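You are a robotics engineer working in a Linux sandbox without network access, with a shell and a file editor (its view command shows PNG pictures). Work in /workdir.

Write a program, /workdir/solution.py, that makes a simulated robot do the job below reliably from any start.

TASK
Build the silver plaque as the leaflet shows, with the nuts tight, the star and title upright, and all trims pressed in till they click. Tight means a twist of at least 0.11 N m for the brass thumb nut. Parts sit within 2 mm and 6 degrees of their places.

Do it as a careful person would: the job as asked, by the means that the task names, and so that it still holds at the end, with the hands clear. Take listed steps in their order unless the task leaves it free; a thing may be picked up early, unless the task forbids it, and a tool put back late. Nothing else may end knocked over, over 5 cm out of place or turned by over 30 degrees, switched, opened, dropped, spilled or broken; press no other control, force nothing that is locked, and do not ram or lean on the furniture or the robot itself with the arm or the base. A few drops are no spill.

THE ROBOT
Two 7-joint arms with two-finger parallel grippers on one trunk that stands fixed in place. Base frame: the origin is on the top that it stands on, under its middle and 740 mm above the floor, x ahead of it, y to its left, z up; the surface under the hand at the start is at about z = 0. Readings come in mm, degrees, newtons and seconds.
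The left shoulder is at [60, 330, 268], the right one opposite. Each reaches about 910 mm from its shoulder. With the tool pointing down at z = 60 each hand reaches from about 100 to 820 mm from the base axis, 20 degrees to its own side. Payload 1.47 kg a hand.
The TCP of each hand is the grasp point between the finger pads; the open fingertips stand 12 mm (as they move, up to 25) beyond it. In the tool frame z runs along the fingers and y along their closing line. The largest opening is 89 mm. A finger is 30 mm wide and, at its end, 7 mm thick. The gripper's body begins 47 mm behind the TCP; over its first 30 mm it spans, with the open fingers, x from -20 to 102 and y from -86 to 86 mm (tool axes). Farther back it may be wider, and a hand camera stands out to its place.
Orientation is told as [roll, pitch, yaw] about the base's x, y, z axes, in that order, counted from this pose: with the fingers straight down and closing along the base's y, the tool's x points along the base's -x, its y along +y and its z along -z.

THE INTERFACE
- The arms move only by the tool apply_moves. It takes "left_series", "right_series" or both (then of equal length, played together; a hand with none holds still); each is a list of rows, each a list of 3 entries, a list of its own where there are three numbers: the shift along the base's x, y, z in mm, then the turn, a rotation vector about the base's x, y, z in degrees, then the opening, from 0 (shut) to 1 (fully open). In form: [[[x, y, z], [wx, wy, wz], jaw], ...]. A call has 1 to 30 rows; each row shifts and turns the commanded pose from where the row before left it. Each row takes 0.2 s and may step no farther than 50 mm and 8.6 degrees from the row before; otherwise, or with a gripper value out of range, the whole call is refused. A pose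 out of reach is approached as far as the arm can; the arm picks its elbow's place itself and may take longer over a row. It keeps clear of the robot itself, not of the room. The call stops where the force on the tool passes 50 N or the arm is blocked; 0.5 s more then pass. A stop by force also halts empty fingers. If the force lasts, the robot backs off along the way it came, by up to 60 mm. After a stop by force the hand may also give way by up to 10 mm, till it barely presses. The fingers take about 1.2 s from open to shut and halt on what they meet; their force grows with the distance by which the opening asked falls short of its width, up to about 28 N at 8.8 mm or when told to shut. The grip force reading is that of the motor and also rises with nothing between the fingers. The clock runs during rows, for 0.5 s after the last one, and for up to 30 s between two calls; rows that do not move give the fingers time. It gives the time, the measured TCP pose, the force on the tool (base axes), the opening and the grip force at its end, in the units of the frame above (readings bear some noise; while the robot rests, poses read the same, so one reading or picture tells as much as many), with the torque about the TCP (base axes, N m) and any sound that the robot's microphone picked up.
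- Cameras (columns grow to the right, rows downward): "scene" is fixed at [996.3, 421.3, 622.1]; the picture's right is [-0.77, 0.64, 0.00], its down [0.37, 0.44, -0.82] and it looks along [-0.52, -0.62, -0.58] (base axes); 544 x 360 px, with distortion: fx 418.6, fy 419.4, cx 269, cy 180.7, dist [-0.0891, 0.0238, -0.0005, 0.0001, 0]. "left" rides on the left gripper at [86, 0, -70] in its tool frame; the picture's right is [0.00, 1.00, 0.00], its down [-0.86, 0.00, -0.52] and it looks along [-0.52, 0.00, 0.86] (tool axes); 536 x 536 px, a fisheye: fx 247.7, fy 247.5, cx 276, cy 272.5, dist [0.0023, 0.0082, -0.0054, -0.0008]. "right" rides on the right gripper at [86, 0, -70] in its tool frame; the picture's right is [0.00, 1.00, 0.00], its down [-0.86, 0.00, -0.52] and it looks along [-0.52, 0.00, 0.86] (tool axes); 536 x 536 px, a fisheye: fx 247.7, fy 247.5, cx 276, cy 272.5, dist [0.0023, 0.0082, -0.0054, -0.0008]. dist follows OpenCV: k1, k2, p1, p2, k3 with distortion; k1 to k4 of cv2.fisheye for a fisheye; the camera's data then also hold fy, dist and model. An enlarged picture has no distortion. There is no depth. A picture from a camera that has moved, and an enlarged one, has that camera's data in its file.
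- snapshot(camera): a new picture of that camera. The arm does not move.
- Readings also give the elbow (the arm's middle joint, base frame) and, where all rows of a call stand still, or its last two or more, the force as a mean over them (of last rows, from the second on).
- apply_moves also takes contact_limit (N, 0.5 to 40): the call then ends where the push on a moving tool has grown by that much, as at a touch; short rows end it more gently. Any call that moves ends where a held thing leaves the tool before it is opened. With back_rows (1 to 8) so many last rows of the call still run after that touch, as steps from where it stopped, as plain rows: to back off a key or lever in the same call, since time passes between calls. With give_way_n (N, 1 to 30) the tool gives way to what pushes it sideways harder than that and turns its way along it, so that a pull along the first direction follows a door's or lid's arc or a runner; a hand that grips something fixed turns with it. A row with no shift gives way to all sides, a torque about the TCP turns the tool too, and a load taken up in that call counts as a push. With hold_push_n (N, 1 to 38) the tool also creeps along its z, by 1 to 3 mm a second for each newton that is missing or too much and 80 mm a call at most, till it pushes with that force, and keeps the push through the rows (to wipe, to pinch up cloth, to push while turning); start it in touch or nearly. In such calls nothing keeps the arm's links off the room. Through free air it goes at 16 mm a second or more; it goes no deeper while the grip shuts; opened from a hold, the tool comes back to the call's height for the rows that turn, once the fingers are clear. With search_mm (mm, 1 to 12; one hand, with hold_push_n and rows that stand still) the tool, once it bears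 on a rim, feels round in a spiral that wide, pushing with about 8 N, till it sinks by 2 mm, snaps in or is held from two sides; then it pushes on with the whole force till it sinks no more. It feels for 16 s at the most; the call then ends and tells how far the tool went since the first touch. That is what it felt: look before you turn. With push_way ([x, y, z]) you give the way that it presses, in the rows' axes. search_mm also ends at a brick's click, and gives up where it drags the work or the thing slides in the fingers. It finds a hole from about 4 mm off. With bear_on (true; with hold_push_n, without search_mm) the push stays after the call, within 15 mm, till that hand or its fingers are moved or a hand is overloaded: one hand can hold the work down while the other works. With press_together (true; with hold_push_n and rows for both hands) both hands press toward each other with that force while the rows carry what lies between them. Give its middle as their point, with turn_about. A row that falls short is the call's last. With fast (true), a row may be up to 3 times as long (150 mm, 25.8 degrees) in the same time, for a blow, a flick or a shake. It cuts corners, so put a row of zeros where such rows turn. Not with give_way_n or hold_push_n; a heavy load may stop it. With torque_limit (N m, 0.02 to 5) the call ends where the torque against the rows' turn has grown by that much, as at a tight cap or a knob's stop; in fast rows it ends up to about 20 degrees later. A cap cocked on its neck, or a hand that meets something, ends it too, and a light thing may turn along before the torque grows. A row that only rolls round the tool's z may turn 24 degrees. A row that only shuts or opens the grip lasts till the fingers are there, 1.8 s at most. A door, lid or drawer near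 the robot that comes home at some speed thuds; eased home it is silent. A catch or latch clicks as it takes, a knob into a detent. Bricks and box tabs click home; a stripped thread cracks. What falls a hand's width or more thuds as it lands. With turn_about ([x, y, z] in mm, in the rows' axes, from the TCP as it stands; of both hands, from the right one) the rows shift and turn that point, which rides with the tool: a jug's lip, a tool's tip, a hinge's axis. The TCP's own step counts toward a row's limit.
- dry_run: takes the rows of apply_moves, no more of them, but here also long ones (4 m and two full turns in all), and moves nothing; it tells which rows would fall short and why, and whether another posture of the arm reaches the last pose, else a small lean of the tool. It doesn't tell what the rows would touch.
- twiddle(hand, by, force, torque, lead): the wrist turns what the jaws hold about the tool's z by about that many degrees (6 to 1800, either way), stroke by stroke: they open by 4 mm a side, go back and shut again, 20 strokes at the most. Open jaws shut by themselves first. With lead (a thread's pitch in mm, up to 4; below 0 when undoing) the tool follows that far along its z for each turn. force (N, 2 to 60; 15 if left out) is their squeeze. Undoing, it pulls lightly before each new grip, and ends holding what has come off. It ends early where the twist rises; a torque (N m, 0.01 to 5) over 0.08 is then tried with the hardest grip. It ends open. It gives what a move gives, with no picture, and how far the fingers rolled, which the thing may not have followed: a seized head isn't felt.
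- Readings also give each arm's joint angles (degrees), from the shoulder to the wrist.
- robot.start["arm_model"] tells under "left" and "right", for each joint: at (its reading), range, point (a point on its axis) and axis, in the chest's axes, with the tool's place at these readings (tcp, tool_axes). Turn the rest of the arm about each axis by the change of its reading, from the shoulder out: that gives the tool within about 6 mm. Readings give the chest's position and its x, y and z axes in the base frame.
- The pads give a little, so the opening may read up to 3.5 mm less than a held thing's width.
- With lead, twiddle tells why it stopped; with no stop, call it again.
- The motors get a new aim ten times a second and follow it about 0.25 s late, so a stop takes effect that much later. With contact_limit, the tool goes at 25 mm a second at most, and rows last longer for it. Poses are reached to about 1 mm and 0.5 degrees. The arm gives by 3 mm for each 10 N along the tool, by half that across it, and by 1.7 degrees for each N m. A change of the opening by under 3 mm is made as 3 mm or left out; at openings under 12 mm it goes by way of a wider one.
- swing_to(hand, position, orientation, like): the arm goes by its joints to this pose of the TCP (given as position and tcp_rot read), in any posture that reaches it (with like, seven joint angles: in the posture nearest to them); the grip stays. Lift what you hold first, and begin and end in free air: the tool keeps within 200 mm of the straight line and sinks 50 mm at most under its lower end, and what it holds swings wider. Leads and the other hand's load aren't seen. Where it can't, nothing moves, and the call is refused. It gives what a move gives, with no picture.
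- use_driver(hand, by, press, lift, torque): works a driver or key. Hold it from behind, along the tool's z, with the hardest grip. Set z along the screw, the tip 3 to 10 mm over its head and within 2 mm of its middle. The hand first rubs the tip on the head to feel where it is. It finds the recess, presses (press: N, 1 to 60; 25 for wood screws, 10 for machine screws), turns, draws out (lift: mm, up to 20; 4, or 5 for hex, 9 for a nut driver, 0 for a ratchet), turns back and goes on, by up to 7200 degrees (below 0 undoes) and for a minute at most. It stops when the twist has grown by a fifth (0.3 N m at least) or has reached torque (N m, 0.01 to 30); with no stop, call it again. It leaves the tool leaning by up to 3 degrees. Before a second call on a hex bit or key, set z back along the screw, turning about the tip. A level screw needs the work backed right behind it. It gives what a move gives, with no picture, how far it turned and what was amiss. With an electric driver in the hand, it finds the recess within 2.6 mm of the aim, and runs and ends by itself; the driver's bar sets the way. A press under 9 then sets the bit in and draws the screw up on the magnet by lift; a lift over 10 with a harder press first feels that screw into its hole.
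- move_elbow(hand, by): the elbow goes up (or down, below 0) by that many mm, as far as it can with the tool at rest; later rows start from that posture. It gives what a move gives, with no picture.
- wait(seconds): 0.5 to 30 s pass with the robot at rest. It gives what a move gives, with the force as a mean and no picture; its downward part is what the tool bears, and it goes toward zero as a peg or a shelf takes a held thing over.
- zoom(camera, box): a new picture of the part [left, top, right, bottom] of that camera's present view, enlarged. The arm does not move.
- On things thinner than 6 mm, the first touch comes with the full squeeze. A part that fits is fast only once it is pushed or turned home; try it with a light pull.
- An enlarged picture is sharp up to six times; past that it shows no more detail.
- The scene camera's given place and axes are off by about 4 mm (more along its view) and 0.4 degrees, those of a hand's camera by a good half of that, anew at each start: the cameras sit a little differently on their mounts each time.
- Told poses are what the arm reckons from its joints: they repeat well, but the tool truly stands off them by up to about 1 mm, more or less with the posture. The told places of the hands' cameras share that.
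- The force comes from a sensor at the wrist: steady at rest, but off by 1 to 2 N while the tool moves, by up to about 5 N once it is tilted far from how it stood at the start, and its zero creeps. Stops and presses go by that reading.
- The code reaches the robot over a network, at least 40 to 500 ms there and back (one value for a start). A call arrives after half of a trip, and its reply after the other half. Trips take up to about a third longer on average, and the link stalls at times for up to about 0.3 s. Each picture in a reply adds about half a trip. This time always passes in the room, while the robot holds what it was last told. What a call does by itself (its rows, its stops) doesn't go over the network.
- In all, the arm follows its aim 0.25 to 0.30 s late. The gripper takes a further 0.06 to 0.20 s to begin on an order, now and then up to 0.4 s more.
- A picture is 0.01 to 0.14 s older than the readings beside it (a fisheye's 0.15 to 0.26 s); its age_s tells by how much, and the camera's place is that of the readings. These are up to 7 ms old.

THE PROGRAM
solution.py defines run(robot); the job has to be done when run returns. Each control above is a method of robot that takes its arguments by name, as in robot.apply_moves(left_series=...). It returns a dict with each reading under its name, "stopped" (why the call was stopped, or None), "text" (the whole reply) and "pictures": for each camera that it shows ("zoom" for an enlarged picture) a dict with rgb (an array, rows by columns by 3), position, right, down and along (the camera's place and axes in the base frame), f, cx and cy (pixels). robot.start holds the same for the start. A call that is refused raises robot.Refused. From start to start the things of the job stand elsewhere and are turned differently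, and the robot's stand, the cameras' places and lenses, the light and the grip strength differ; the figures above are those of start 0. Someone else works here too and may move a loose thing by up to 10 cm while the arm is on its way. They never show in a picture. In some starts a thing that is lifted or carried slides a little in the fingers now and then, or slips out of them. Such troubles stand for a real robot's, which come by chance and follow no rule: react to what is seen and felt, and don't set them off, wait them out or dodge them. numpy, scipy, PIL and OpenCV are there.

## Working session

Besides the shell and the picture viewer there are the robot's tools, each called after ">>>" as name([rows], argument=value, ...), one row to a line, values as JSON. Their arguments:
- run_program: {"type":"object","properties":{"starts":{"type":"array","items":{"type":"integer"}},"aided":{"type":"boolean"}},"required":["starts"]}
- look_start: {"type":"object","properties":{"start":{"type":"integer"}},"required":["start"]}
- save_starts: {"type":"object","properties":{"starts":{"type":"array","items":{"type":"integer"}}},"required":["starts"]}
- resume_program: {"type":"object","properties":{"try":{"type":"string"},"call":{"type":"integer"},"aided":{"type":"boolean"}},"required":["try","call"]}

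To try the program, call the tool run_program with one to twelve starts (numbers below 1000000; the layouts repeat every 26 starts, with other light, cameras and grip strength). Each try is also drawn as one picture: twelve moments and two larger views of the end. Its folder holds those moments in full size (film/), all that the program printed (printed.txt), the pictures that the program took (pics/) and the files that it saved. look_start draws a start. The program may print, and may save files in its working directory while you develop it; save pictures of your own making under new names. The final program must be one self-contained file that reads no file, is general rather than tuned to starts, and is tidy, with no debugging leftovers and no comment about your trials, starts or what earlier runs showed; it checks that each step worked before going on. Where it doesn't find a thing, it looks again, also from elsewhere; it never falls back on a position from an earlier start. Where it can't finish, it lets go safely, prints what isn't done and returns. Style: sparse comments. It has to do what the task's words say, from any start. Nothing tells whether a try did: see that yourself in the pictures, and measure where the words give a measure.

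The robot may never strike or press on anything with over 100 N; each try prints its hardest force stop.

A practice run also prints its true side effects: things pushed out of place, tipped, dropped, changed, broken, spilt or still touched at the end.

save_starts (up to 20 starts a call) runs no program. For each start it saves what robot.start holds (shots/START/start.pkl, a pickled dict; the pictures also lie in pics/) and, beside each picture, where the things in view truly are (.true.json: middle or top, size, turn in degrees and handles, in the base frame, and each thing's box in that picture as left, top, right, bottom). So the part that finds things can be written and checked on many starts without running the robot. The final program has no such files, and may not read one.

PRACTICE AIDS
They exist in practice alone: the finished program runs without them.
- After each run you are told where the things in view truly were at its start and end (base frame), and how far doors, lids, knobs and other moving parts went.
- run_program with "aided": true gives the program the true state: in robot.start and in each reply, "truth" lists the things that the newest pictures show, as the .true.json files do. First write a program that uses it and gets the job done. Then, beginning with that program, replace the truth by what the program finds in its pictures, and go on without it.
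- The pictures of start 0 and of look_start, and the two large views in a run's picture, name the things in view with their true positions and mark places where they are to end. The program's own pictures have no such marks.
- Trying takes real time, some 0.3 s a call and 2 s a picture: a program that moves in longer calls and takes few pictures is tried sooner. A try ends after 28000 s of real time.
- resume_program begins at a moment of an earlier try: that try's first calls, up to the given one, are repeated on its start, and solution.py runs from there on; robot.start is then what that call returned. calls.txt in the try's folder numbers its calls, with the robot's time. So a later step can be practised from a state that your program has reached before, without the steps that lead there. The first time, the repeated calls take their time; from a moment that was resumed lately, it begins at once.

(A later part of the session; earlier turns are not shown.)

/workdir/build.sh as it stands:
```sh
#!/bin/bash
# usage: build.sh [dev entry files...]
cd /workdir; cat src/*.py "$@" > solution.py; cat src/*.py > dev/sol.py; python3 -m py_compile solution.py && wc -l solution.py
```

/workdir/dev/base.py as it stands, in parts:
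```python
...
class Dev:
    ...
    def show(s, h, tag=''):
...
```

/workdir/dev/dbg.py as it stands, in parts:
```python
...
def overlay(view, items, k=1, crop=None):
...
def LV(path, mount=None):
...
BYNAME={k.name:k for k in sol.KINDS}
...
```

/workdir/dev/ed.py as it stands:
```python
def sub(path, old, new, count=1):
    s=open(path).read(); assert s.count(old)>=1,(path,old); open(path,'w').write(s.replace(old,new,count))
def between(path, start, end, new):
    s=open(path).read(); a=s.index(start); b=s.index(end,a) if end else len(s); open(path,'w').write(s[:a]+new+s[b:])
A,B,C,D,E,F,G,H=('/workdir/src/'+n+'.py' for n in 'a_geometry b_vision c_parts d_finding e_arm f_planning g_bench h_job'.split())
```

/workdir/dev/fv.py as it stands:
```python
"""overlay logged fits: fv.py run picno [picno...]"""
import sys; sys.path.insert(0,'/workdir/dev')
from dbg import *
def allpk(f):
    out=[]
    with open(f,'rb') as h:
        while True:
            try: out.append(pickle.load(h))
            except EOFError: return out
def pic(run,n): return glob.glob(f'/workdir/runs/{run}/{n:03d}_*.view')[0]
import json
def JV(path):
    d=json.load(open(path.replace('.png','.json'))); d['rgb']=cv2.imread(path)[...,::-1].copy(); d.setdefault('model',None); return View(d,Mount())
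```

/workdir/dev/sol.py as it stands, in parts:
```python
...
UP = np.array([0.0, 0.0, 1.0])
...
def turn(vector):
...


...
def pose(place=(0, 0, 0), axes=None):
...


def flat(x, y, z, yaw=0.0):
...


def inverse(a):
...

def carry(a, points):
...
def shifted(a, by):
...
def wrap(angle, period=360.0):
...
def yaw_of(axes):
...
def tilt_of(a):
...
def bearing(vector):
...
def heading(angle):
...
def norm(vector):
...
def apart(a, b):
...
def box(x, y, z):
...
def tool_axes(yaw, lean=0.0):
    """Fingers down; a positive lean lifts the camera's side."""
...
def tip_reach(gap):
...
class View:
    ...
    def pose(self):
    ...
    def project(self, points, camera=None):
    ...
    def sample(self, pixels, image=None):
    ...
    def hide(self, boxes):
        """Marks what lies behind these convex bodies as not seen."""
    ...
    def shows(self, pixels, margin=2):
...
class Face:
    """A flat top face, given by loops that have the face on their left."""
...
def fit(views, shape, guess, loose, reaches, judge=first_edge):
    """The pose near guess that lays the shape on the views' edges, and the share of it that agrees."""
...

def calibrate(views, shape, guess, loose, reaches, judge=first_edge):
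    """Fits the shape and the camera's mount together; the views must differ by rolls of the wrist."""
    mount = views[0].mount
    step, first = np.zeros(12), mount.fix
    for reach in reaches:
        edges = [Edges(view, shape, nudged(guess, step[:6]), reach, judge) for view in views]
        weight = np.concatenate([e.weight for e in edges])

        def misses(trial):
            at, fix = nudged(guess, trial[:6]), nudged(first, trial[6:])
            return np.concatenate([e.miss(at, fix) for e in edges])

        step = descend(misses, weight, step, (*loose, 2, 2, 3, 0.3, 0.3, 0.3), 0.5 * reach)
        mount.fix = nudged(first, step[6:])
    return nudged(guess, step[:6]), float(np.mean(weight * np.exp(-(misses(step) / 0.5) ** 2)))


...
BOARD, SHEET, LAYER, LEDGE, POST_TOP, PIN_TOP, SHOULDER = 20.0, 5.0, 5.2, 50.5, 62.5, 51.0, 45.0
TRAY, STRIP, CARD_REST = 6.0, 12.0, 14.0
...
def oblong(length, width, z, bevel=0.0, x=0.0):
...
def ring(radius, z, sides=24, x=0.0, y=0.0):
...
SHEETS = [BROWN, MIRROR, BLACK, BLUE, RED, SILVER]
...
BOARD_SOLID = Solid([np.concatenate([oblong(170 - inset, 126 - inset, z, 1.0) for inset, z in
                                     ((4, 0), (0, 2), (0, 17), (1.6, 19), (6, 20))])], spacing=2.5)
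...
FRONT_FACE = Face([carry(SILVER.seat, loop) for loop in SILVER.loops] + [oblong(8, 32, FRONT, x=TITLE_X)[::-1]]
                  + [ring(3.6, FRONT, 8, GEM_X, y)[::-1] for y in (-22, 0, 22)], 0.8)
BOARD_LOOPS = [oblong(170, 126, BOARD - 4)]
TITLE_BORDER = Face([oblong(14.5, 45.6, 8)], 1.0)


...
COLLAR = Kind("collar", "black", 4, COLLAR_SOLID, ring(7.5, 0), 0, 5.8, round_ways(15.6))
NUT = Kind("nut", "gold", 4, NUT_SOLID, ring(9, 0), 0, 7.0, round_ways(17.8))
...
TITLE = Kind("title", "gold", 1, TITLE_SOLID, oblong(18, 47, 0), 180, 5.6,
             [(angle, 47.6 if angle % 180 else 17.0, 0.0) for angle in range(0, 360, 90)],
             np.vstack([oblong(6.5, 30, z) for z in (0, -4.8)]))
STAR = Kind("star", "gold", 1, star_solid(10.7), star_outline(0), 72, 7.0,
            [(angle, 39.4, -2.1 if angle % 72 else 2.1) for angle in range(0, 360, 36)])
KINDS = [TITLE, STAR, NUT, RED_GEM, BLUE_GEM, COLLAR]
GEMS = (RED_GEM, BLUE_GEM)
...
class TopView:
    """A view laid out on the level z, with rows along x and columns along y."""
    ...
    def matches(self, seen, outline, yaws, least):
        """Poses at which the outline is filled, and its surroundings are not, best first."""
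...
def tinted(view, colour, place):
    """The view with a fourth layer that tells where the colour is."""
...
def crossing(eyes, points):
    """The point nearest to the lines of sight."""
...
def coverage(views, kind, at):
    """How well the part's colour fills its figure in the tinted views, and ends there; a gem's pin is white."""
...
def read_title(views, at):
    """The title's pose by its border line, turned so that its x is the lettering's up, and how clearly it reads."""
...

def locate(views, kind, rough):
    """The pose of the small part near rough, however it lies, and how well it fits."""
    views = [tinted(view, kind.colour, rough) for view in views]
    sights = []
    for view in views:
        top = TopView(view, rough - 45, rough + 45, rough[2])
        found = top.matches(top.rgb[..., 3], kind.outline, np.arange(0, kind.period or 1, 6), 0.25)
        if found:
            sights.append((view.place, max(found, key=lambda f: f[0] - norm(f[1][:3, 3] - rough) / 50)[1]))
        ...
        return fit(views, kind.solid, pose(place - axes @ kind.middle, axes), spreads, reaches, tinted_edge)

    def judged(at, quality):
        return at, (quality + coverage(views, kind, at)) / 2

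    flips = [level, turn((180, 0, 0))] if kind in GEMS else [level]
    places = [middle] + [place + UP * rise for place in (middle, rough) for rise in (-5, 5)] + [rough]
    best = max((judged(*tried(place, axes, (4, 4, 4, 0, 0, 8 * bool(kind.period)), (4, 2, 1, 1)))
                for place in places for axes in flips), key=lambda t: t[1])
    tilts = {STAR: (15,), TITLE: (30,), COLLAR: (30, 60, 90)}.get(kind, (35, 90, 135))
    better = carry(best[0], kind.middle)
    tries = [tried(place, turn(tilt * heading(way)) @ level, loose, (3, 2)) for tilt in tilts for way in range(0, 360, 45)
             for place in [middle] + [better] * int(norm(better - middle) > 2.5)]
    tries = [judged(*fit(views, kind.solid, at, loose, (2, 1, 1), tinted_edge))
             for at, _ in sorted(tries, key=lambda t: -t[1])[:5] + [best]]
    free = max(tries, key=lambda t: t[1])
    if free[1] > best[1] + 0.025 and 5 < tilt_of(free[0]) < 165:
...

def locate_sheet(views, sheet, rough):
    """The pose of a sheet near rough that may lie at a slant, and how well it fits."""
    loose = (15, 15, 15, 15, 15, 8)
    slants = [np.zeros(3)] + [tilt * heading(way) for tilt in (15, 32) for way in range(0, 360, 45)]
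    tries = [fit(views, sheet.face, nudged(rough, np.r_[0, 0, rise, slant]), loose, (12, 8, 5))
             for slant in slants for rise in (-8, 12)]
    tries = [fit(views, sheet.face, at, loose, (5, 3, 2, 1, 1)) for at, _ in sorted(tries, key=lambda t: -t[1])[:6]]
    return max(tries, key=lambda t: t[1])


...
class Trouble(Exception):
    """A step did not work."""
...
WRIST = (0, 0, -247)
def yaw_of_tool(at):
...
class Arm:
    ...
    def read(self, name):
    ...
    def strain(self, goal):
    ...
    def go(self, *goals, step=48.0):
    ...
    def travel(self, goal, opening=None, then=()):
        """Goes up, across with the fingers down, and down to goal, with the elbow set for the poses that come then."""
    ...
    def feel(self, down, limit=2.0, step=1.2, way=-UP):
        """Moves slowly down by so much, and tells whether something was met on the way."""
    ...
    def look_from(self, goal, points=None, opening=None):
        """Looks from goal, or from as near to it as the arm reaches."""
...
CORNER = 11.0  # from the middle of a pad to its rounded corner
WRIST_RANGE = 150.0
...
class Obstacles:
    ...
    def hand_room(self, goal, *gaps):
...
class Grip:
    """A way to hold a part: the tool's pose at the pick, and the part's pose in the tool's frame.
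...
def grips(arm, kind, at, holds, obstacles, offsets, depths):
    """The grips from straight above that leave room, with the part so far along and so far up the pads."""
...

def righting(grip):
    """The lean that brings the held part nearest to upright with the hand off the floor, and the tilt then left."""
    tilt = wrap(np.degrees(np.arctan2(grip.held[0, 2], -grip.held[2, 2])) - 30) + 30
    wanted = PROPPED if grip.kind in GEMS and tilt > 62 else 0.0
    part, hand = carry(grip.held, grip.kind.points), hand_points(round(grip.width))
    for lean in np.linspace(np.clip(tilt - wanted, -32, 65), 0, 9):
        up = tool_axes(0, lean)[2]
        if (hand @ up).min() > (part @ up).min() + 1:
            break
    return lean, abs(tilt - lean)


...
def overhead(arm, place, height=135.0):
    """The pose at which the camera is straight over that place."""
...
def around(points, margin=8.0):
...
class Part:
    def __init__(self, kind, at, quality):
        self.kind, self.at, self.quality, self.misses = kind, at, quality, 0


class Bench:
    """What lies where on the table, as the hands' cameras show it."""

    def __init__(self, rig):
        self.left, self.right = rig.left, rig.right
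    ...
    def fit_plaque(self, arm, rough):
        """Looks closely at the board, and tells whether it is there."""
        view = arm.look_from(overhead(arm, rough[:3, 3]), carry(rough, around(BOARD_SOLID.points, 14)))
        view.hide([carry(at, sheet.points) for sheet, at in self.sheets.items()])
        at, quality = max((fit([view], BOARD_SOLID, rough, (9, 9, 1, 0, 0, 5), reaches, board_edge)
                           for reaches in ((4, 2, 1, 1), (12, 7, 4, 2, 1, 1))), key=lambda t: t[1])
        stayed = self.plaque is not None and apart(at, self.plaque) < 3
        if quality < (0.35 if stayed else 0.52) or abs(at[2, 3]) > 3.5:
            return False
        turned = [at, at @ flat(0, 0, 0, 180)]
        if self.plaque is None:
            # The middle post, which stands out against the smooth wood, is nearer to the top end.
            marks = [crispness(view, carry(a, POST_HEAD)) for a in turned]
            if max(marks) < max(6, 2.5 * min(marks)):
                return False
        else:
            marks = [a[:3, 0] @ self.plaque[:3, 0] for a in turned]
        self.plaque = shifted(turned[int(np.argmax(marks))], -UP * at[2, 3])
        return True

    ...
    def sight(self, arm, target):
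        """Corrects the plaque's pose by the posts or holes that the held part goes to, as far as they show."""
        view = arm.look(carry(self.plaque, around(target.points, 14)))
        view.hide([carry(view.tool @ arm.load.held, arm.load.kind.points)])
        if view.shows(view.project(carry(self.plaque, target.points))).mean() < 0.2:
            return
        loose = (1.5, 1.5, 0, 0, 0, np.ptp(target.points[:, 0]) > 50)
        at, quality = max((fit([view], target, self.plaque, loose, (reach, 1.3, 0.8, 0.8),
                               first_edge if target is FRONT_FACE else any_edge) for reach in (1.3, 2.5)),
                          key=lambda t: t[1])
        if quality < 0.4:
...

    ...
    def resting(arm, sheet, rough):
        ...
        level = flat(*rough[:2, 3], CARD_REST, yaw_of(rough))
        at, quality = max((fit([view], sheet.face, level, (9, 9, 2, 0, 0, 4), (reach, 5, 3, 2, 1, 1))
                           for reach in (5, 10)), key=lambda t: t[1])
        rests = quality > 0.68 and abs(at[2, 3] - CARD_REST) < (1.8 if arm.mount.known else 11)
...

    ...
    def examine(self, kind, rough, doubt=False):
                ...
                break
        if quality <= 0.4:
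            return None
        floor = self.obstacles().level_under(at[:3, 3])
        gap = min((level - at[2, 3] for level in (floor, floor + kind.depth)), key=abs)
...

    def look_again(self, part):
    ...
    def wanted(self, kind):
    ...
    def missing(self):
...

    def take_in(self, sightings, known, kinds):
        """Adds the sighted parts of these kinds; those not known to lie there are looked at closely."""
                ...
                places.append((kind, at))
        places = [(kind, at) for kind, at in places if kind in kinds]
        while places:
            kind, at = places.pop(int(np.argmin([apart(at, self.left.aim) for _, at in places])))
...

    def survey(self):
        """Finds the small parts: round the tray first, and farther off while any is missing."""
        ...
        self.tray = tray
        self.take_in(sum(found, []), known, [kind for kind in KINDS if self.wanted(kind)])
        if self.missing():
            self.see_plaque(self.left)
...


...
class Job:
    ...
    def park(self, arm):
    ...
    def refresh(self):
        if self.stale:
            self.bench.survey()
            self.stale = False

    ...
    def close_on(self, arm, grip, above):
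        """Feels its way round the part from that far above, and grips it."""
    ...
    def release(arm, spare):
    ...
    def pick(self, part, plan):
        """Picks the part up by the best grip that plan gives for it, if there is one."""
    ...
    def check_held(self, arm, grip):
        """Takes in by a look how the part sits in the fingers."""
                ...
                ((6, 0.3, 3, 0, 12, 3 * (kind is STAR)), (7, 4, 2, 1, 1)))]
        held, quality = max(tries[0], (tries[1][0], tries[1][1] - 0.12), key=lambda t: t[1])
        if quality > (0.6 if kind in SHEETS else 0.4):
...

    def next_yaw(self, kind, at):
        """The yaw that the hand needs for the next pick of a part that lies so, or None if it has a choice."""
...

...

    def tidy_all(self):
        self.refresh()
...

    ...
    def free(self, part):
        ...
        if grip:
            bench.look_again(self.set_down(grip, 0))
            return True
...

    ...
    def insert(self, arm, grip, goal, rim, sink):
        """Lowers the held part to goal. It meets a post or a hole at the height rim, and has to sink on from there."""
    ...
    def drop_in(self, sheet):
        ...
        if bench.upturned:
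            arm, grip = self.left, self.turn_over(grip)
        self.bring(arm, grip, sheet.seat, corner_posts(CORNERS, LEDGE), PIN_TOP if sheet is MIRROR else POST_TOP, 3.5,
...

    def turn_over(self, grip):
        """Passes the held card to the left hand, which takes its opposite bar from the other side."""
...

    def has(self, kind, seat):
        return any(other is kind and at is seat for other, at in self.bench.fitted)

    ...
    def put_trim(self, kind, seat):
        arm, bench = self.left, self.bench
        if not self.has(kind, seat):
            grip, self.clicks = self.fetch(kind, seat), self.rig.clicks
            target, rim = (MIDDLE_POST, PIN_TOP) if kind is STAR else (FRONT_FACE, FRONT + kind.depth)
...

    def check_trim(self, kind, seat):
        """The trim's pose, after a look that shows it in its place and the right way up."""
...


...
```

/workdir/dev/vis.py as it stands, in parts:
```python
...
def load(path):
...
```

View /workdir/v/a.png

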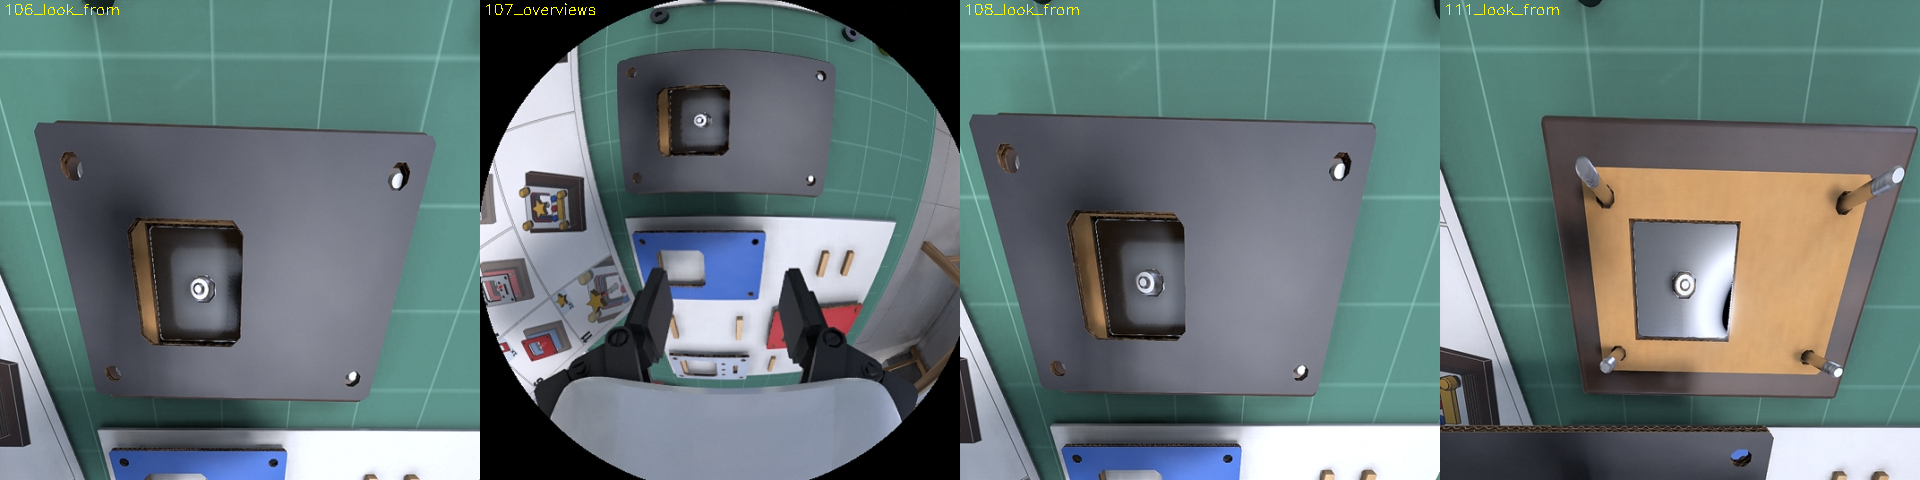

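```bash
cd /workdir && python3 - <<'E'
import sys; sys.path.insert(0,'dev')
from ed import *
sub(G,'''        view = arm.look_from(overhead(arm, rough[:3, 3]), carry(rough, around(BOARD_SOLID.points, 14)))
        view.hide([carry(at, sheet.points) for sheet, at in self.sheets.items()])
        at, quality = max((fit([view], BOARD_SOLID, rough, (9, 9, 1, 0, 0, 5), reaches, board_edge)
                           for reaches in ((4, 2, 1, 1), (12, 7, 4, 2, 1, 1))), key=lambda t: t[1])
''','''        covered = any(apart(at, rough) < 110 and at[2, 3] > self.front + 5 for at in self.sheets.values())
        view = arm.look_from(overhead(arm, rough[:3, 3], 270 if covered else 135),
                             carry(rough, around(BOARD_SOLID.points, 14)))
        view.hide([carry(at, sheet.points) for sheet, at in self.sheets.items()])
        at, quality = rough, 0.0
        # Two opposite edges alone make a fair fit, so anything less than a good one is tried from the sides too.
        for shift in ((0, 0), (20, 0), (-20, 0), (0, 20), (0, -20)):
            if quality < 0.7:
                at, quality = surest([(at, quality)] + [
                    fit([view], BOARD_SOLID, rough @ flat(*shift, 0), (9, 9, 1, 0, 0, 5), reaches, board_edge)
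                    for reaches in ((4, 2, 1, 1), (12, 7, 4, 2, 1, 1))])
''')
sub(B,'''def calibrate(views''','''def surest(fits):
    return max(fits, key=lambda found: found[1])


def calibrate(views''')
import re
for p in (D,G,H):
    s=open(p).read()
    print(p,s.count('key=lambda t: t[1]'))
sub(G,'''        at, quality = max((fit([view], target, self.plaque, loose, (reach, 1.3, 0.8, 0.8),
                               first_edge if target is FRONT_FACE else any_edge) for reach in (1.3, 2.5)),
                          key=lambda t: t[1])''','''        at, quality = surest(fit([view], target, self.plaque, loose, (reach, 1.3, 0.8, 0.8),
                                 first_edge if target is FRONT_FACE else any_edge) for reach in (1.3, 2.5))''')
sub(G,'''        at, quality = max((fit([view], sheet.face, level, (9, 9, 2, 0, 0, 4), (reach, 5, 3, 2, 1, 1))
                           for reach in (5, 10)), key=lambda t: t[1])''','''        at, quality = surest(fit([view], sheet.face, level, (9, 9, 2, 0, 0, 4), (reach, 5, 3, 2, 1, 1))
                             for reach in (5, 10))''')
sub(H,"max(tries[0], (tries[1][0], tries[1][1] - 0.12), key=lambda t: t[1])","surest([tries[0], (tries[1][0], tries[1][1] - 0.12)])")
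sub(D,"    return max(tries, key=lambda t: t[1])","    return surest(tries)")
E
./build.sh; cat > /tmp/t.py <<'E'
import sys; sys.path.insert(0,'/workdir/dev')
from fv import *
run='034_start13'
F={}
for n,w,g,a,q in allpk(f'/workdir/runs/{run}/fits.pkl'):
    if 'fit_plaque' in w: F.setdefault(n,g)
for n in (110,111,118,122,123,135):
    v=LV(pic(run,n)); rough=F[n]; at,quality=rough,0
    for shift in ((0, 0), (20, 0), (-20, 0), (0, 20), (0, -20)):
        if quality<.7: at,quality=surest([(at,quality)]+[fit([v],BOARD_SOLID,rough@flat(*shift,0),(9,9,1,0,0,5),r,board_edge) for r in ((4,2,1,1),(12,7,4,2,1,1))])
    print(n,rough[:2,3],at[:3,3],round(quality,2))
E
python3 /tmp/t.py; python3 dev/fails.py 034 3 | grep -v "start7 \|start13" | cut -c5-230
```

```text
/workdir/src/d_finding.py 3
/workdir/src/g_bench.py 2
/workdir/src/h_job.py 1
2077 solution.py
110 [406.    57.13] [430.01  56.09  -0.35] 0.63
111 [399.6   55.92] [421.51  56.17  -0.21] 0.91
118 [399.53  56.54] [421.39  55.8   -0.19] 0.84
122 [399.24  56.22] [421.02  56.87  -0.37] 0.84
123 [399.76  57.17] [419.37  56.16  -0.36] 0.68
135 [399.64  56.24] [418.77  55.12  -0.28] 0.62
start11 17 nut | the nut does not go in*3 ; the nut is not on its post*1 | ['262 [-122, -135, 6] tilt 0 yaw 0.0 q 0.79']
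start11 22 star | dropped on purpose*2 ; the star does not go in*5 | ['439 [61, -132, 6] tilt 0 yaw 67.1 q 0.90']
start12 13 collar | the fingers missed the collar*2 ; the collar lies where it cannot be gripped*5 | ['320 [55, 35, 46] tilt 0 yaw 0.0 q 0.73']
start12 21 blue gem | no blue gem is to be seen*7 | []
start15 13 collar | the collar lies where it cannot be gripped*7 | ['384 [57, -34, 46] tilt 0 yaw 0.0 q 0.71']
start15 18 title | dropped on purpose*2 ; no title is to be seen*5 | ['579 [-27, -233, 15] tilt 4 yaw -90.2 q 0.07']
start16 17 nut | dropped on purpose*1 ; the nut has slipped out*1 ; the nut is not on its post*1 | ['291 [-147, -130, 7] tilt 0 yaw 0.0 q 0.84']
start16 18 title | dropped on purpose*1 ; no title is to be seen*6 | ['444 [51, -208, 8] tilt 5 yaw -50.9 q 0.04']
start16 22 star | dropped on purpose*2 ; the star does not go in*5 | ['782 [4, -84, 0] tilt 0 yaw 7.0 q 0.93']
start19 18 title | dropped on purpose*1 ; no title is to be seen*6 | ['443 [-117, -190, 6] tilt 0 yaw -8.4 q 0.08']
start2 14 nut | dropped on purpose*1 ; the nut does not go in*2 ; the nut is not on its post*1 | ['225 [124, 1, 9] tilt 88 yaw -60.8 q 0.80']
start2 17 nut | the nut lies where it cannot be gripped*7 | ['396 [119, -15, 8] tilt 88 yaw -60.2 q 0.80']
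start2 22 star | dropped on purpose*2 ; the star does not go in*5 | ['626 [18, -151, 6] tilt 0 yaw 30.2 q 0.92']
start4 13 collar | dropped on purpose*1 ; the fingers missed the collar*2 ; the fingers met something over the collar*3 | ['225 [-75, -140, 5] tilt 0 yaw 0.0 q 0.80']
start4 15 nut | dropped on purpose*1 ; the nut does not go in*6 | ['312 [-104, -203, 9] tilt 0 yaw 0.0 q 0.73']
start4 22 star | dropped on purpose*2 ; the star does not go in*5 | ['475 [-90, -125, 5] tilt 0 yaw 28.6 q 0.91']
```

```bash
cd /workdir && cat > /tmp/t.py <<'E'
import sys; sys.path.insert(0,'/workdir/dev')
from fv import *
ims=[]
for run,n in (('034_start4',312),('034_start11',262),('034_start2',626),('034_start16',444),('034_start19',443),('034_start15',579)):
    L=[l for l in allpk(f'/workdir/runs/{run}/locs.pkl') if l[0]==n][-1]
    for k in (n-2,n):
        v=LV(pic(run,k)); im=overlay(v,[(BYNAME[L[1]].solid,L[3])],1,1.5); ims.append(im)
show(ims,6,300)
E
python3 /tmp/t.py
```

```text
(no output)
```

View /workdir/v/a.png

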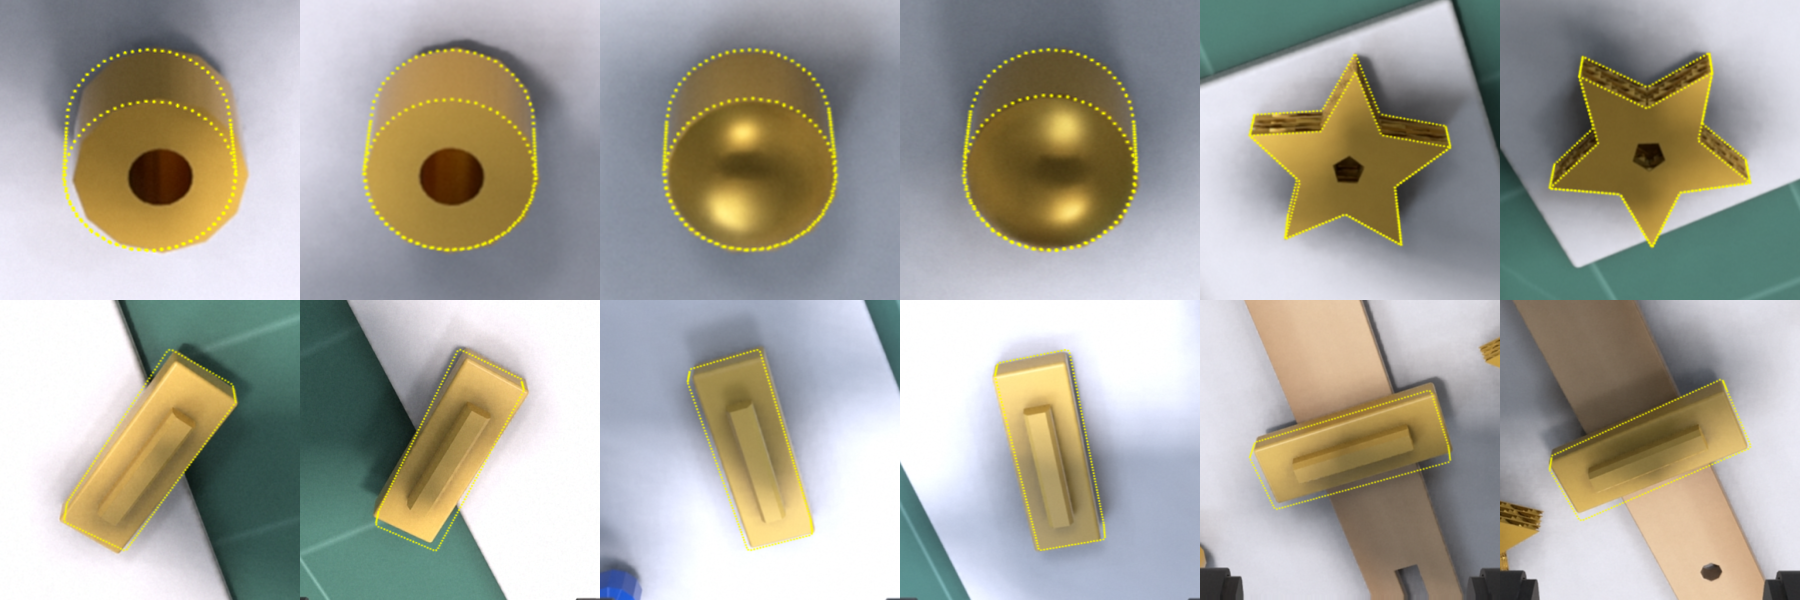

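```bash
cd /workdir
python3 - <<'E'
import sys; sys.path.insert(0,'dev')
from ed import *
sub(C,'''TITLE_BORDER = Face([oblong(14.5, 45.6, 8)], 1.0)
''','''TITLE_BORDER, TITLE_TAB = Face([oblong(14.5, 45.6, 8)], 1.0), Face([oblong(4.6, 30, 12.8)], 0.5)
''')
sub(D,'''def locate(views, kind, rough):''','''def hollow(views, at):
    """How much darker than its rim the hole in the part's underside shows."""
    contrasts = [np.median(1 - np.divide(*(view.sample(view.project(carry(at, ring(radius, 0))))[:, :3].mean(1) + 1
                                           for radius in (1.5, 4.5))))
                 for view in views if carry(inverse(at), view.place)[2] < -0.4 * norm(view.place - at[:3, 3])]
    return np.median(contrasts or [0.0])


def locate(views, kind, rough):''')
E
./build.sh; cat > /tmp/t.py <<'E'
import sys; sys.path.insert(0,'/workdir/dev')
from fv import *
def views_of(run,n): return [LV(pic(run,k)) for k in (n-2,n-1,n)]
R={'nut':[],'star':[],'title':[]}
for d in sorted(glob.glob('/workdir/runs/034_*')):
    run=d.split('/')[-1]
    for n,name,rough,at,q in allpk(d+'/locs.pkl'):
        if name not in R or at is None or 45<tilt_of(at)<135 or (q<.4 and name!='title'): continue
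        k=BYNAME[name]; vs=[tinted(v,'gold',rough) for v in views_of(run,n)]
        if name=='title':
            a,qq=fit(vs,k.solid,at,(4,4,4,15,15,8),(4,2,1,1),tinted_edge); t,tq=fit(vs,TITLE_TAB,a,(.7,.7,1,2,2,1),(1.3,.8,.8),any_edge)
            b,bq=fit(vs, TITLE_BORDER, a, (2, 2, 2, 8, 5, 4), (2, 1.3, 0.8, 0.8), dark_line)
            R[name].append((round(q,2),run[9:],n,round((qq+coverage(vs,k,a))/2,2),round(tq,2),round(bq,2),round(tilt_of(a))))
        else:
            tw=at if tilt_of(at)>90 else at@pose(UP*(12.5 if k is NUT else k.height),turn((180,0,0)))
            tw,tq=fit(vs,k.solid,tw,(2,2,2,5,5,3*bool(k.period)),(2,1,1),tinted_edge)
            R[name].append((round(float(hollow(vs,tw)),2),run[9:],n,round(q,2),round((tq+coverage(vs,k,tw))/2,2)))
for k in ('nut','star'):
    r=sorted(R[k],reverse=True); print(k,len(r),[x[0] for x in r[:45]]); print(r[:2],[x for x in r if .15<x[0]<.42][:6])
r=sorted(R['title']); print(len(r)); print(r[:40:3]); print(r[-3:])
E
python3 /tmp/t.py
```

```text
2085 solution.py
nut 107 [0.66, 0.65, 0.64, 0.64, 0.64, 0.63, 0.63, 0.62, 0.62, 0.62, 0.61, 0.59, 0.59, 0.59, 0.58, 0.56, 0.54, 0.54, 0.54, 0.54, 0.53, 0.53, 0.52, 0.51, 0.51, 0.51, 0.35, 0.35, 0.34, 0.33, 0.32, 0.32, 0.32, 0.31, 0.31, 0.31, 0.31, 0.3, 0.3, 0.3, 0.3, 0.3, 0.3, 0.3, 0.3]
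[(0.66, '10', 294, 0.81, 0.82), (0.65, '4', 288, 0.8, 0.81)] [(0.35, '2', 34, 0.79, 0.77), (0.35, '0', 216, 0.78, 0.74), (0.34, '7', 46, 0.81, 0.76), (0.33, '2', 46, 0.82, 0.78), (0.32, '18', 231, 0.8, 0.76), (0.32, '11', 71, 0.8, 0.76)]
star 63 [0.79, 0.77, 0.77, 0.77, 0.77, 0.76, 0.76, 0.75, 0.75, 0.74, 0.74, 0.73, 0.72, 0.71, 0.7, 0.7, 0.7, 0.69, 0.68, 0.67, 0.66, 0.65, 0.63, 0.62, 0.61, 0.61, 0.56, 0.04, 0.03, 0.03, 0.02, 0.01, 0.01, 0.01, 0.01, 0.01, 0.01, 0.01, 0.01, -0.0, -0.0, -0.0, 0.0, -0.0, -0.0]
[(0.79, '4', 431, 0.88, 0.88), (0.77, '4', 475, 0.91, 0.91)] []
211
[(np.float64(0.0), '16', 344, 0.88, 0.7, 0.05, 0), (np.float64(0.01), '16', 304, 0.88, 0.75, 0.05, 0), (np.float64(0.01), '16', 462, 0.86, 0.73, 0.05, 0), (np.float64(0.02), '15', 777, 0.25, 0.23, 0.03, 45), (np.float64(0.02), '16', 715, 0.88, 0.75, 0.05, 0), (np.float64(0.03), '15', 732, 0.22, 0.25, 0.04, 2), (np.float64(0.03), '16', 480, 0.88, 0.75, 0.05, 0), (np.float64(0.03), '16', 580, 0.87, 0.74, 0.05, 0), (np.float64(0.03), '16', 669, 0.87, 0.78, 0.05, 0), (np.float64(0.03), '16', 733, 0.88, 0.74, 0.05, 0), (np.float64(0.03), '7', 559, 0.22, 0.23, 0.04, 6), (np.float64(0.03), '7', 1200, 0.27, 0.22, 0.03, 52), (np.float64(0.04), '16', 337, 0.88, 0.73, 0.05, 0), (np.float64(0.04), '16', 419, 0.83, 0.71, 0.04, 1)]
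[(np.float64(0.93), '2', 62, 0.85, 0.37, 0.93, 1), (np.float64(0.93), '2', 434, 0.84, 0.4, 0.93, 3), (np.float64(0.94), '4', 25, 0.85, 0.32, 0.94, 1)]
```

```bash
cd /workdir && python3 - <<'E'
import sys; sys.path.insert(0,'dev')
from ed import *
sub(C,"Face([oblong(4.6, 30, 12.8)], 0.5)","Face([oblong(4.6, 30, -4.8)[::-1]], 0.5)")
between(D,'def hollow(views','def locate_sheet','''def underside(views, kind, at):
    """How clearly the title's tab, or the dark hole of a nut or the star, shows where that pose has it."""
    views = [view for view in views if carry(inverse(at), view.place)[2] < -0.4 * norm(view.place - at[:3, 3])]
    if not views:
        return 0.0
    if kind is TITLE:
        return fit(views, TITLE_TAB, at, (0.7, 0.7, 1, 2, 2, 1), (1.3, 0.8, 0.8), any_edge)[1] - 0.2
    hole, rim = (np.array([view.sample(view.project(carry(at, ring(radius, 0))))[:, :3].mean(1) + 1 for view in views])
                 for radius in (1.9, 3.9))
    return np.median(1 - hole / rim)


def slants(kind, level, quality):
    """The axes from which to look for a part that does not lie flat."""
    tilts = {STAR: (15,), TITLE: (30,), COLLAR: (30, 60, 90)}.get(kind, (35, 90, 135))
    found = [turn(tilt * heading(way)) @ level for tilt in tilts for way in range(0, 360, 45)]
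    if kind is TITLE:
        found += [level @ turn((0, tilt, 0)) for tilt in (-90, -55, 55, 90)]
    if kind is STAR and quality < 0.6:
        found += [turn(UP * way) @ turn((0, tilt, 0)) for way in range(0, 360, 20) for tilt in (-80, -45, 45)]
    return found


def locate(views, kind, rough):
    """The pose of the small part near rough, however it lies, and how well it fits."""
    views = [tinted(view, kind.colour, rough) for view in views]
    sights = []
    for view in views:
        top = TopView(view, rough - 45, rough + 45, rough[2])
        found = top.matches(top.rgb[..., 3], kind.outline, np.arange(0, kind.period or 1, 6), 0.25)
        if found:
            sights.append((view.place, max(found, key=lambda f: f[0] - norm(f[1][:3, 3] - rough) / 50)[1]))
    if len(sights) < 2:
        return None, 0.0
    middle = crossing(np.array([eye for eye, _ in sights]), np.array([at[:3, 3] for _, at in sights]))
    level, loose = sights[1][1][:3, :3], (4, 4, 4, 15, 15, 8)

    def tried(place, axes, spreads, reaches):
        return fit(views, kind.solid, pose(place - axes @ kind.middle, axes), spreads, reaches, tinted_edge)

    def judged(at, quality):
        return at, (quality + coverage(views, kind, at)) / 2

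    flips = [level, turn((180, 0, 0))] if kind in GEMS else [level]
    places = [middle] + [place + UP * rise for place in (middle, rough) for rise in (-5, 5)] + [rough]
    best = surest(judged(*tried(place, axes, (4, 4, 4, 0, 0, 8 * bool(kind.period)), (4, 2, 1, 1)))
                  for place in places for axes in flips)
    better = carry(best[0], kind.middle)
    tries = [tried(place, axes, loose, (3, 2)) for axes in slants(kind, level, best[1])
             for place in [middle] + [better] * int(norm(better - middle) > 2.5)]
    free = surest(judged(*fit(views, kind.solid, at, loose, (2, 1, 1), tinted_edge))
                  for at, _ in sorted(tries, key=lambda t: -t[1])[:5] + [best])
    at, quality = free if free[1] > best[1] + 0.025 and 5 < tilt_of(free[0]) < 165 else best
    twin = at @ pose(UP * min(kind.height, 12.5), turn((180, 0, 0)))
    if kind.colour == "gold":
        twin = fit(views, kind.solid, twin, (2, 2, 2, 5, 5, 3 * bool(kind.period)), (2, 1, 1), tinted_edge)[0]
        at = twin if underside(views, kind, twin) > max(0.35, underside(views, kind, at)) else at
    if kind is TITLE and tilt_of(at) < 60:
        return read_title(views, at)
    if kind is COLLAR and tilt_of(at) > 90:
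        at = twin
    if not kind.period:
        at = pose(at[:3, 3], turn(UP * bearing(at[:3, 2])) @ turn((0, tilt_of(at), 0)))
    return at, quality


''')
sub(G,'''        if quality <= 0.4:
            return None
        floor''','''        if quality <= 0.4 or any(apart(at, self.plaque @ seat) < 7 for _, seat in self.fitted):
            return None
        floor''')
sub(G,'''        places = [(kind, at) for kind, at in places if kind in kinds]
''','''        # A part on its edge may have looked like another of its colour.
        places = [(kind, at) for seen, at in places for kind in kinds
                  if kind is seen or (alike and kind.colour == seen.colour
                                      and all(apart(at, part.at) > 20 for part in self.loose))]
''')
sub(G,"def take_in(self, sightings, known, kinds):","def take_in(self, sightings, known, kinds, alike=True):")
sub(G,'''        self.take_in(sum(found, []), known, [kind for kind in KINDS if self.wanted(kind)])
''','''        self.take_in(sum(found, []), known, [kind for kind in KINDS if self.wanted(kind)], alike=False)
        self.take_in(sum(found, []), [], [kind for kind in self.missing() if kind.period])
''')
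sub(F,'''def righting(grip):''','''def counter_grip(arm, grip, tool):
    """The arm's grip, from the opposite side, on what the other hand's tool holds."""
    kind, at = grip.kind, tool @ grip.held
    if kind in SHEETS:
        at = at @ pose(UP * SHEET, turn((180, 0, 0)))
        ways = [way for way in kind.ways if abs(heading(way[0]) @ grip.held[1, :3]) > 0.7]
        angle, width, middle, _ = max(ways, key=lambda way: norm(carry(at, (*way[2], 0)) - tool[:3, 3]))
    else:
        angle = bearing(grip.held[0, :3])
        points = kind.points @ turn(UP * angle)
        width, middle = np.ptp(points[:, 0]), (turn(UP * angle) @ (points.min(0) + points.max(0)) / 2)[:2]
    place = (*middle, tip_reach(width) + 3 * (kind in KINDS))
    goal = max((at @ pose(place, tool_axes(angle + side)) for side in (-90, 90)),
               key=lambda goal: (round(goal[2, 0]), -arm.strain(goal)))
    return Grip(kind, goal, inverse(goal) @ at, width, width + (14 if kind in SHEETS else 10))


def righting(grip):''')
between(H,'    def turn_over(self','    def has(self','')
sub(H,"            arm, grip = self.left, self.turn_over(grip)","""            lay = grip.goal @ grip.held
            arm, grip = self.left, self.hand_over(arm, self.left)
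            grip.goal = lay @ inverse(grip.held)""")
between(H,'    def next_yaw(self','    def tidy_all','''    def hand_over(self, giver, taker):
        """Turns the held part over by passing it to the other hand."""
        giver.travel(pose((450, 25 * giver.sign, 190), tool_axes(90 * giver.sign, 90)))
        self.check_held(giver, giver.load)
        grip = counter_grip(taker, giver.load, giver.at)
        try:
            taker.travel(shifted(grip.goal, -180 * grip.goal[:3, 2]), grip.opening)
            self.close_on(taker, grip, 14)
        finally:
            free = giver if taker.load else taker
            free.load = None
            free.grip(free.gap + 8)
            free.go(shifted(free.aim, -180 * free.aim[:3, 2]), step=20)
            self.park(free)
        return grip

    def next_yaw(self, kind, at):
        """The yaw that the hand needs for the next pick of a part that lies so, or None if it has a choice."""
        if kind is TITLE and tilt_of(at) < 35:
            return yaw_of(at) - yaw_of(self.bench.plaque) + 90
        return bearing(at[:3, 2]) + 180 if 35 < tilt_of(at) < 150 else None

    def set_down(self, arm, lean):
        """Sets the held part on a free spot of the tray, with the hand leaning by so much."""
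        grip, kind, bench = arm.load, arm.load.kind, self.bench
        obstacles, options = bench.obstacles(), []
        spots = carry(bench.tray, box(np.arange(-65, 130, 15), np.arange(-85, 86, 17), [TRAY]))
        margin = min(norm(kind.points[:, :2]).max(), 20)
        spots = [(obstacles.room(spot + ring(margin, 4, 12)), spot) for spot in spots]
        for yaw in arm.sign * (np.arange(70, 126, 18) if lean > 35 else np.arange(45, 270, 20)):
            axes = tool_axes(yaw, lean)
            lies = pose(axes=axes) @ grip.held
            under = (*carry(lies, kind.middle)[:2], carry(lies, kind.points)[:, 2].min())
            for space, spot in spots:
                goal, then = pose(spot - under, axes), self.next_yaw(kind, lies)
                if space > 10 and (then is None or abs(wrap(then - self.left.middle(spot))) < 100):
                    room = obstacles.hand_room(goal, grip.width + 8)
                    if room > 2 and arm.strain(goal) < WRIST_RANGE:
                        effort = (apart(goal, arm.aim) + abs(wrap(yaw - yaw_of_tool(arm.aim))) / 2
                                  + 5 * max(norm(carry(goal, WRIST)[:2] - (380, 280 * arm.sign)) - 150, 0))
                        options.append((min(room, 5) + space / 4 - effort / 100, goal))
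        if not options:
            raise Trouble(f"there is no free spot for the {kind.name}")
        grip.goal = max(options, key=lambda option: option[0])[1]
        arm.travel(shifted(grip.goal, UP * 22))
        arm.feel(16, 3.5, 3.0)
        if arm.at[2, 3] > grip.goal[2, 3] + 2:
            arm.feel(10, 2.0, 0.8)
        bench.loose.append(Part(kind, arm.at @ grip.held, 0.0))
        self.release(arm, 8)
        self.park(self.right)
        bench.look_again(bench.loose[-1])

    def tidy_grips(self, part):
        offsets = (0,) if part.face_down else (-CORNER, -6, 0, 6, CORNER)
        for grip in grips(self.left, part.kind, part.at, square_holds, self.bench.obstacles(part), offsets,
                          (4.0, 2.5, 1.0, -0.3)):
            # A part with a flat underside falls upright by itself from a slant.
            slant = max(0, righting(grip)[1] - 24 * (part.kind.foot is None))
            grip.score -= slant / 8 + abs((part.at[:3, :3].T @ grip.goal[:3, 1])[2]) * 10
            yield grip

    def tidy(self, part):
        """Lifts a part that lies badly and sets it down better; tells whether it could be gripped."""
        grip = self.pick(part, self.tidy_grips)
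        if grip and part.face_down:
            self.hand_over(self.left, self.right)
            self.set_down(self.right, 0)
        elif grip:
            self.set_down(self.left, righting(grip)[0])
        return bool(grip)

''')
sub(H,"            bench.look_again(self.set_down(grip, 0))","            self.set_down(arm, 0)")
sub(H,'''        if self.stale:
            self.bench.survey()''','''        if self.stale:
            self.park(self.right)
            self.bench.survey()''')
sub(G,'''        self.kind, self.at, self.quality, self.misses = kind, at, quality, 0
''','''        self.kind, self.at, self.quality, self.misses = kind, at, quality, 0

    @property
    def face_down(self):
        """Whether it is the star or the title and cannot be righted by leaning the hand."""
        return bool(self.kind.period) and tilt_of(self.at) > 140
''')
sub(H,'''        if not self.has(kind, seat):
            grip, self.clicks''','''        if not self.has(kind, seat) and not self.fell_in(kind, seat):
            grip, self.clicks''')
sub(H,'''    def check_trim(self''','''    def fell_in(self, kind, seat):
        """Whether a loose trim has dropped into its place; if so, it counts as put there."""
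        self.refresh()
        for part in self.bench.loose:
            off = inverse(self.bench.plaque @ seat) @ part.at
            turned = wrap(yaw_of(off), 72 if kind is STAR else 360) if kind.period else 0
            if part.kind is kind and norm(off[:2, 3]) < 1.5 and off[2, 3] < 3.5 and tilt_of(off) < 6 and abs(turned) < 4:
                self.bench.loose.remove(part)
                self.bench.fitted.append((kind, seat))
                self.clicks = self.rig.clicks
                return True
        return False

    def check_trim(self''')
E
./build.sh; cat > dev/reloc.py <<'E'
"""reloc.py part parts glob kinds: re-run locate on logged views, print what changes"""
import sys; sys.path.insert(0,'/workdir/dev')
from fv import *
part,parts=int(sys.argv[1]),int(sys.argv[2]); kinds=sys.argv[4].split(','); i=0; same=0; seen=set()
for d in sorted(glob.glob('/workdir/runs/'+sys.argv[3])):
    run=d.split('/')[-1]
    for n,name,rough,at,q in allpk(d+'/locs.pkl'):
        key=(run,name,*(rough//12))
        if name not in kinds or key in seen: continue
        seen.add(key); i+=1
        if i%parts!=part: continue
        a,qq=locate([LV(pic(run,k)) for k in (n-2,n-1,n)],BYNAME[name],rough)
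        if max(q,qq)<.4 or (a is not None and at is not None and apart(a,at)<1.5 and abs(tilt_of(a)-tilt_of(at))<8 and (q>.4)==(qq>.4)): same+=1
        else: print(run[4:],n,name,at is not None and round(tilt_of(at)),round(q,2),'->',a is not None and round(tilt_of(a)),round(qq,2),end=' | ',flush=True)
print('same',same)
E
(timeout 560 python3 dev/reloc.py 0 2 '034_*' nut,star,title > /tmp/r0.txt 2>&1 &  timeout 560 python3 dev/reloc.py 1 2 '034_*' nut,star,title > /tmp/r1.txt 2>&1; wait); cat /tmp/r0.txt /tmp/r1.txt | cut -c1-2000
```

```text
2141 solution.py
start10 255 nut 0 0.79 -> 179 0.79 | start11 204 nut 0 0.81 -> 179 0.81 | start11 383 star 0 0.91 -> 180 0.91 | start11 406 star 0 0.9 -> 180 0.9 | start15 428 title 5 0.09 -> 174 0.89 | start16 304 title 3 0.01 -> 180 0.88 | start16 621 star 11 0.94 -> 169 0.94 | start16 654 star 0 0.9 -> 180 0.9 | start16 782 star 0 0.93 -> 180 0.93 | start19 190 nut 0 0.79 -> 179 0.79 | start19 217 nut 0 0.81 -> 179 0.81 | start19 237 nut 0 0.81 -> 179 0.81 | start19 302 title 2 0.08 -> 177 0.88 | start2 191 nut 0 0.82 -> 180 0.82 | start2 553 star 0 0.92 -> 180 0.92 | start2 626 star 0 0.92 -> 180 0.92 | start4 323 nut 0 0.79 -> 179 0.79 | start4 427 star 26 0.84 -> 154 0.84 | start4 442 star 0 0.86 -> 179 0.86 | start7 371 title 12 0.1 -> 168 0.92 | same 81
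start10 294 nut 0 0.81 -> 179 0.81 | start11 195 nut 0 0.79 -> 179 0.79 | start11 216 nut 0 0.84 -> 179 0.84 | start11 379 star 22 0.9 -> 158 0.9 | start11 391 star 9 0.91 -> 171 0.91 | start11 428 star 0 0.9 -> 180 0.9 | start16 275 nut 0 0.88 -> 180 0.88 | start16 312 title 3 0.04 -> 180 0.88 | start16 643 star 0 0.81 -> 179 0.81 | start16 686 star 0 0.93 -> 180 0.93 | start18 267 title 36 0.69 -> 146 0.9 | start19 232 nut 0 0.81 -> 179 0.81 | start2 19 title 30 0.71 -> 149 0.88 | start2 176 nut 0 0.83 -> 179 0.83 | start2 569 star 0 0.91 -> 180 0.91 | start4 252 nut 0 0.81 -> 179 0.81 | start4 431 star 0 0.88 -> 179 0.88 | start7 1209 star 0 0.34 -> 67 0.8 | same 84
```

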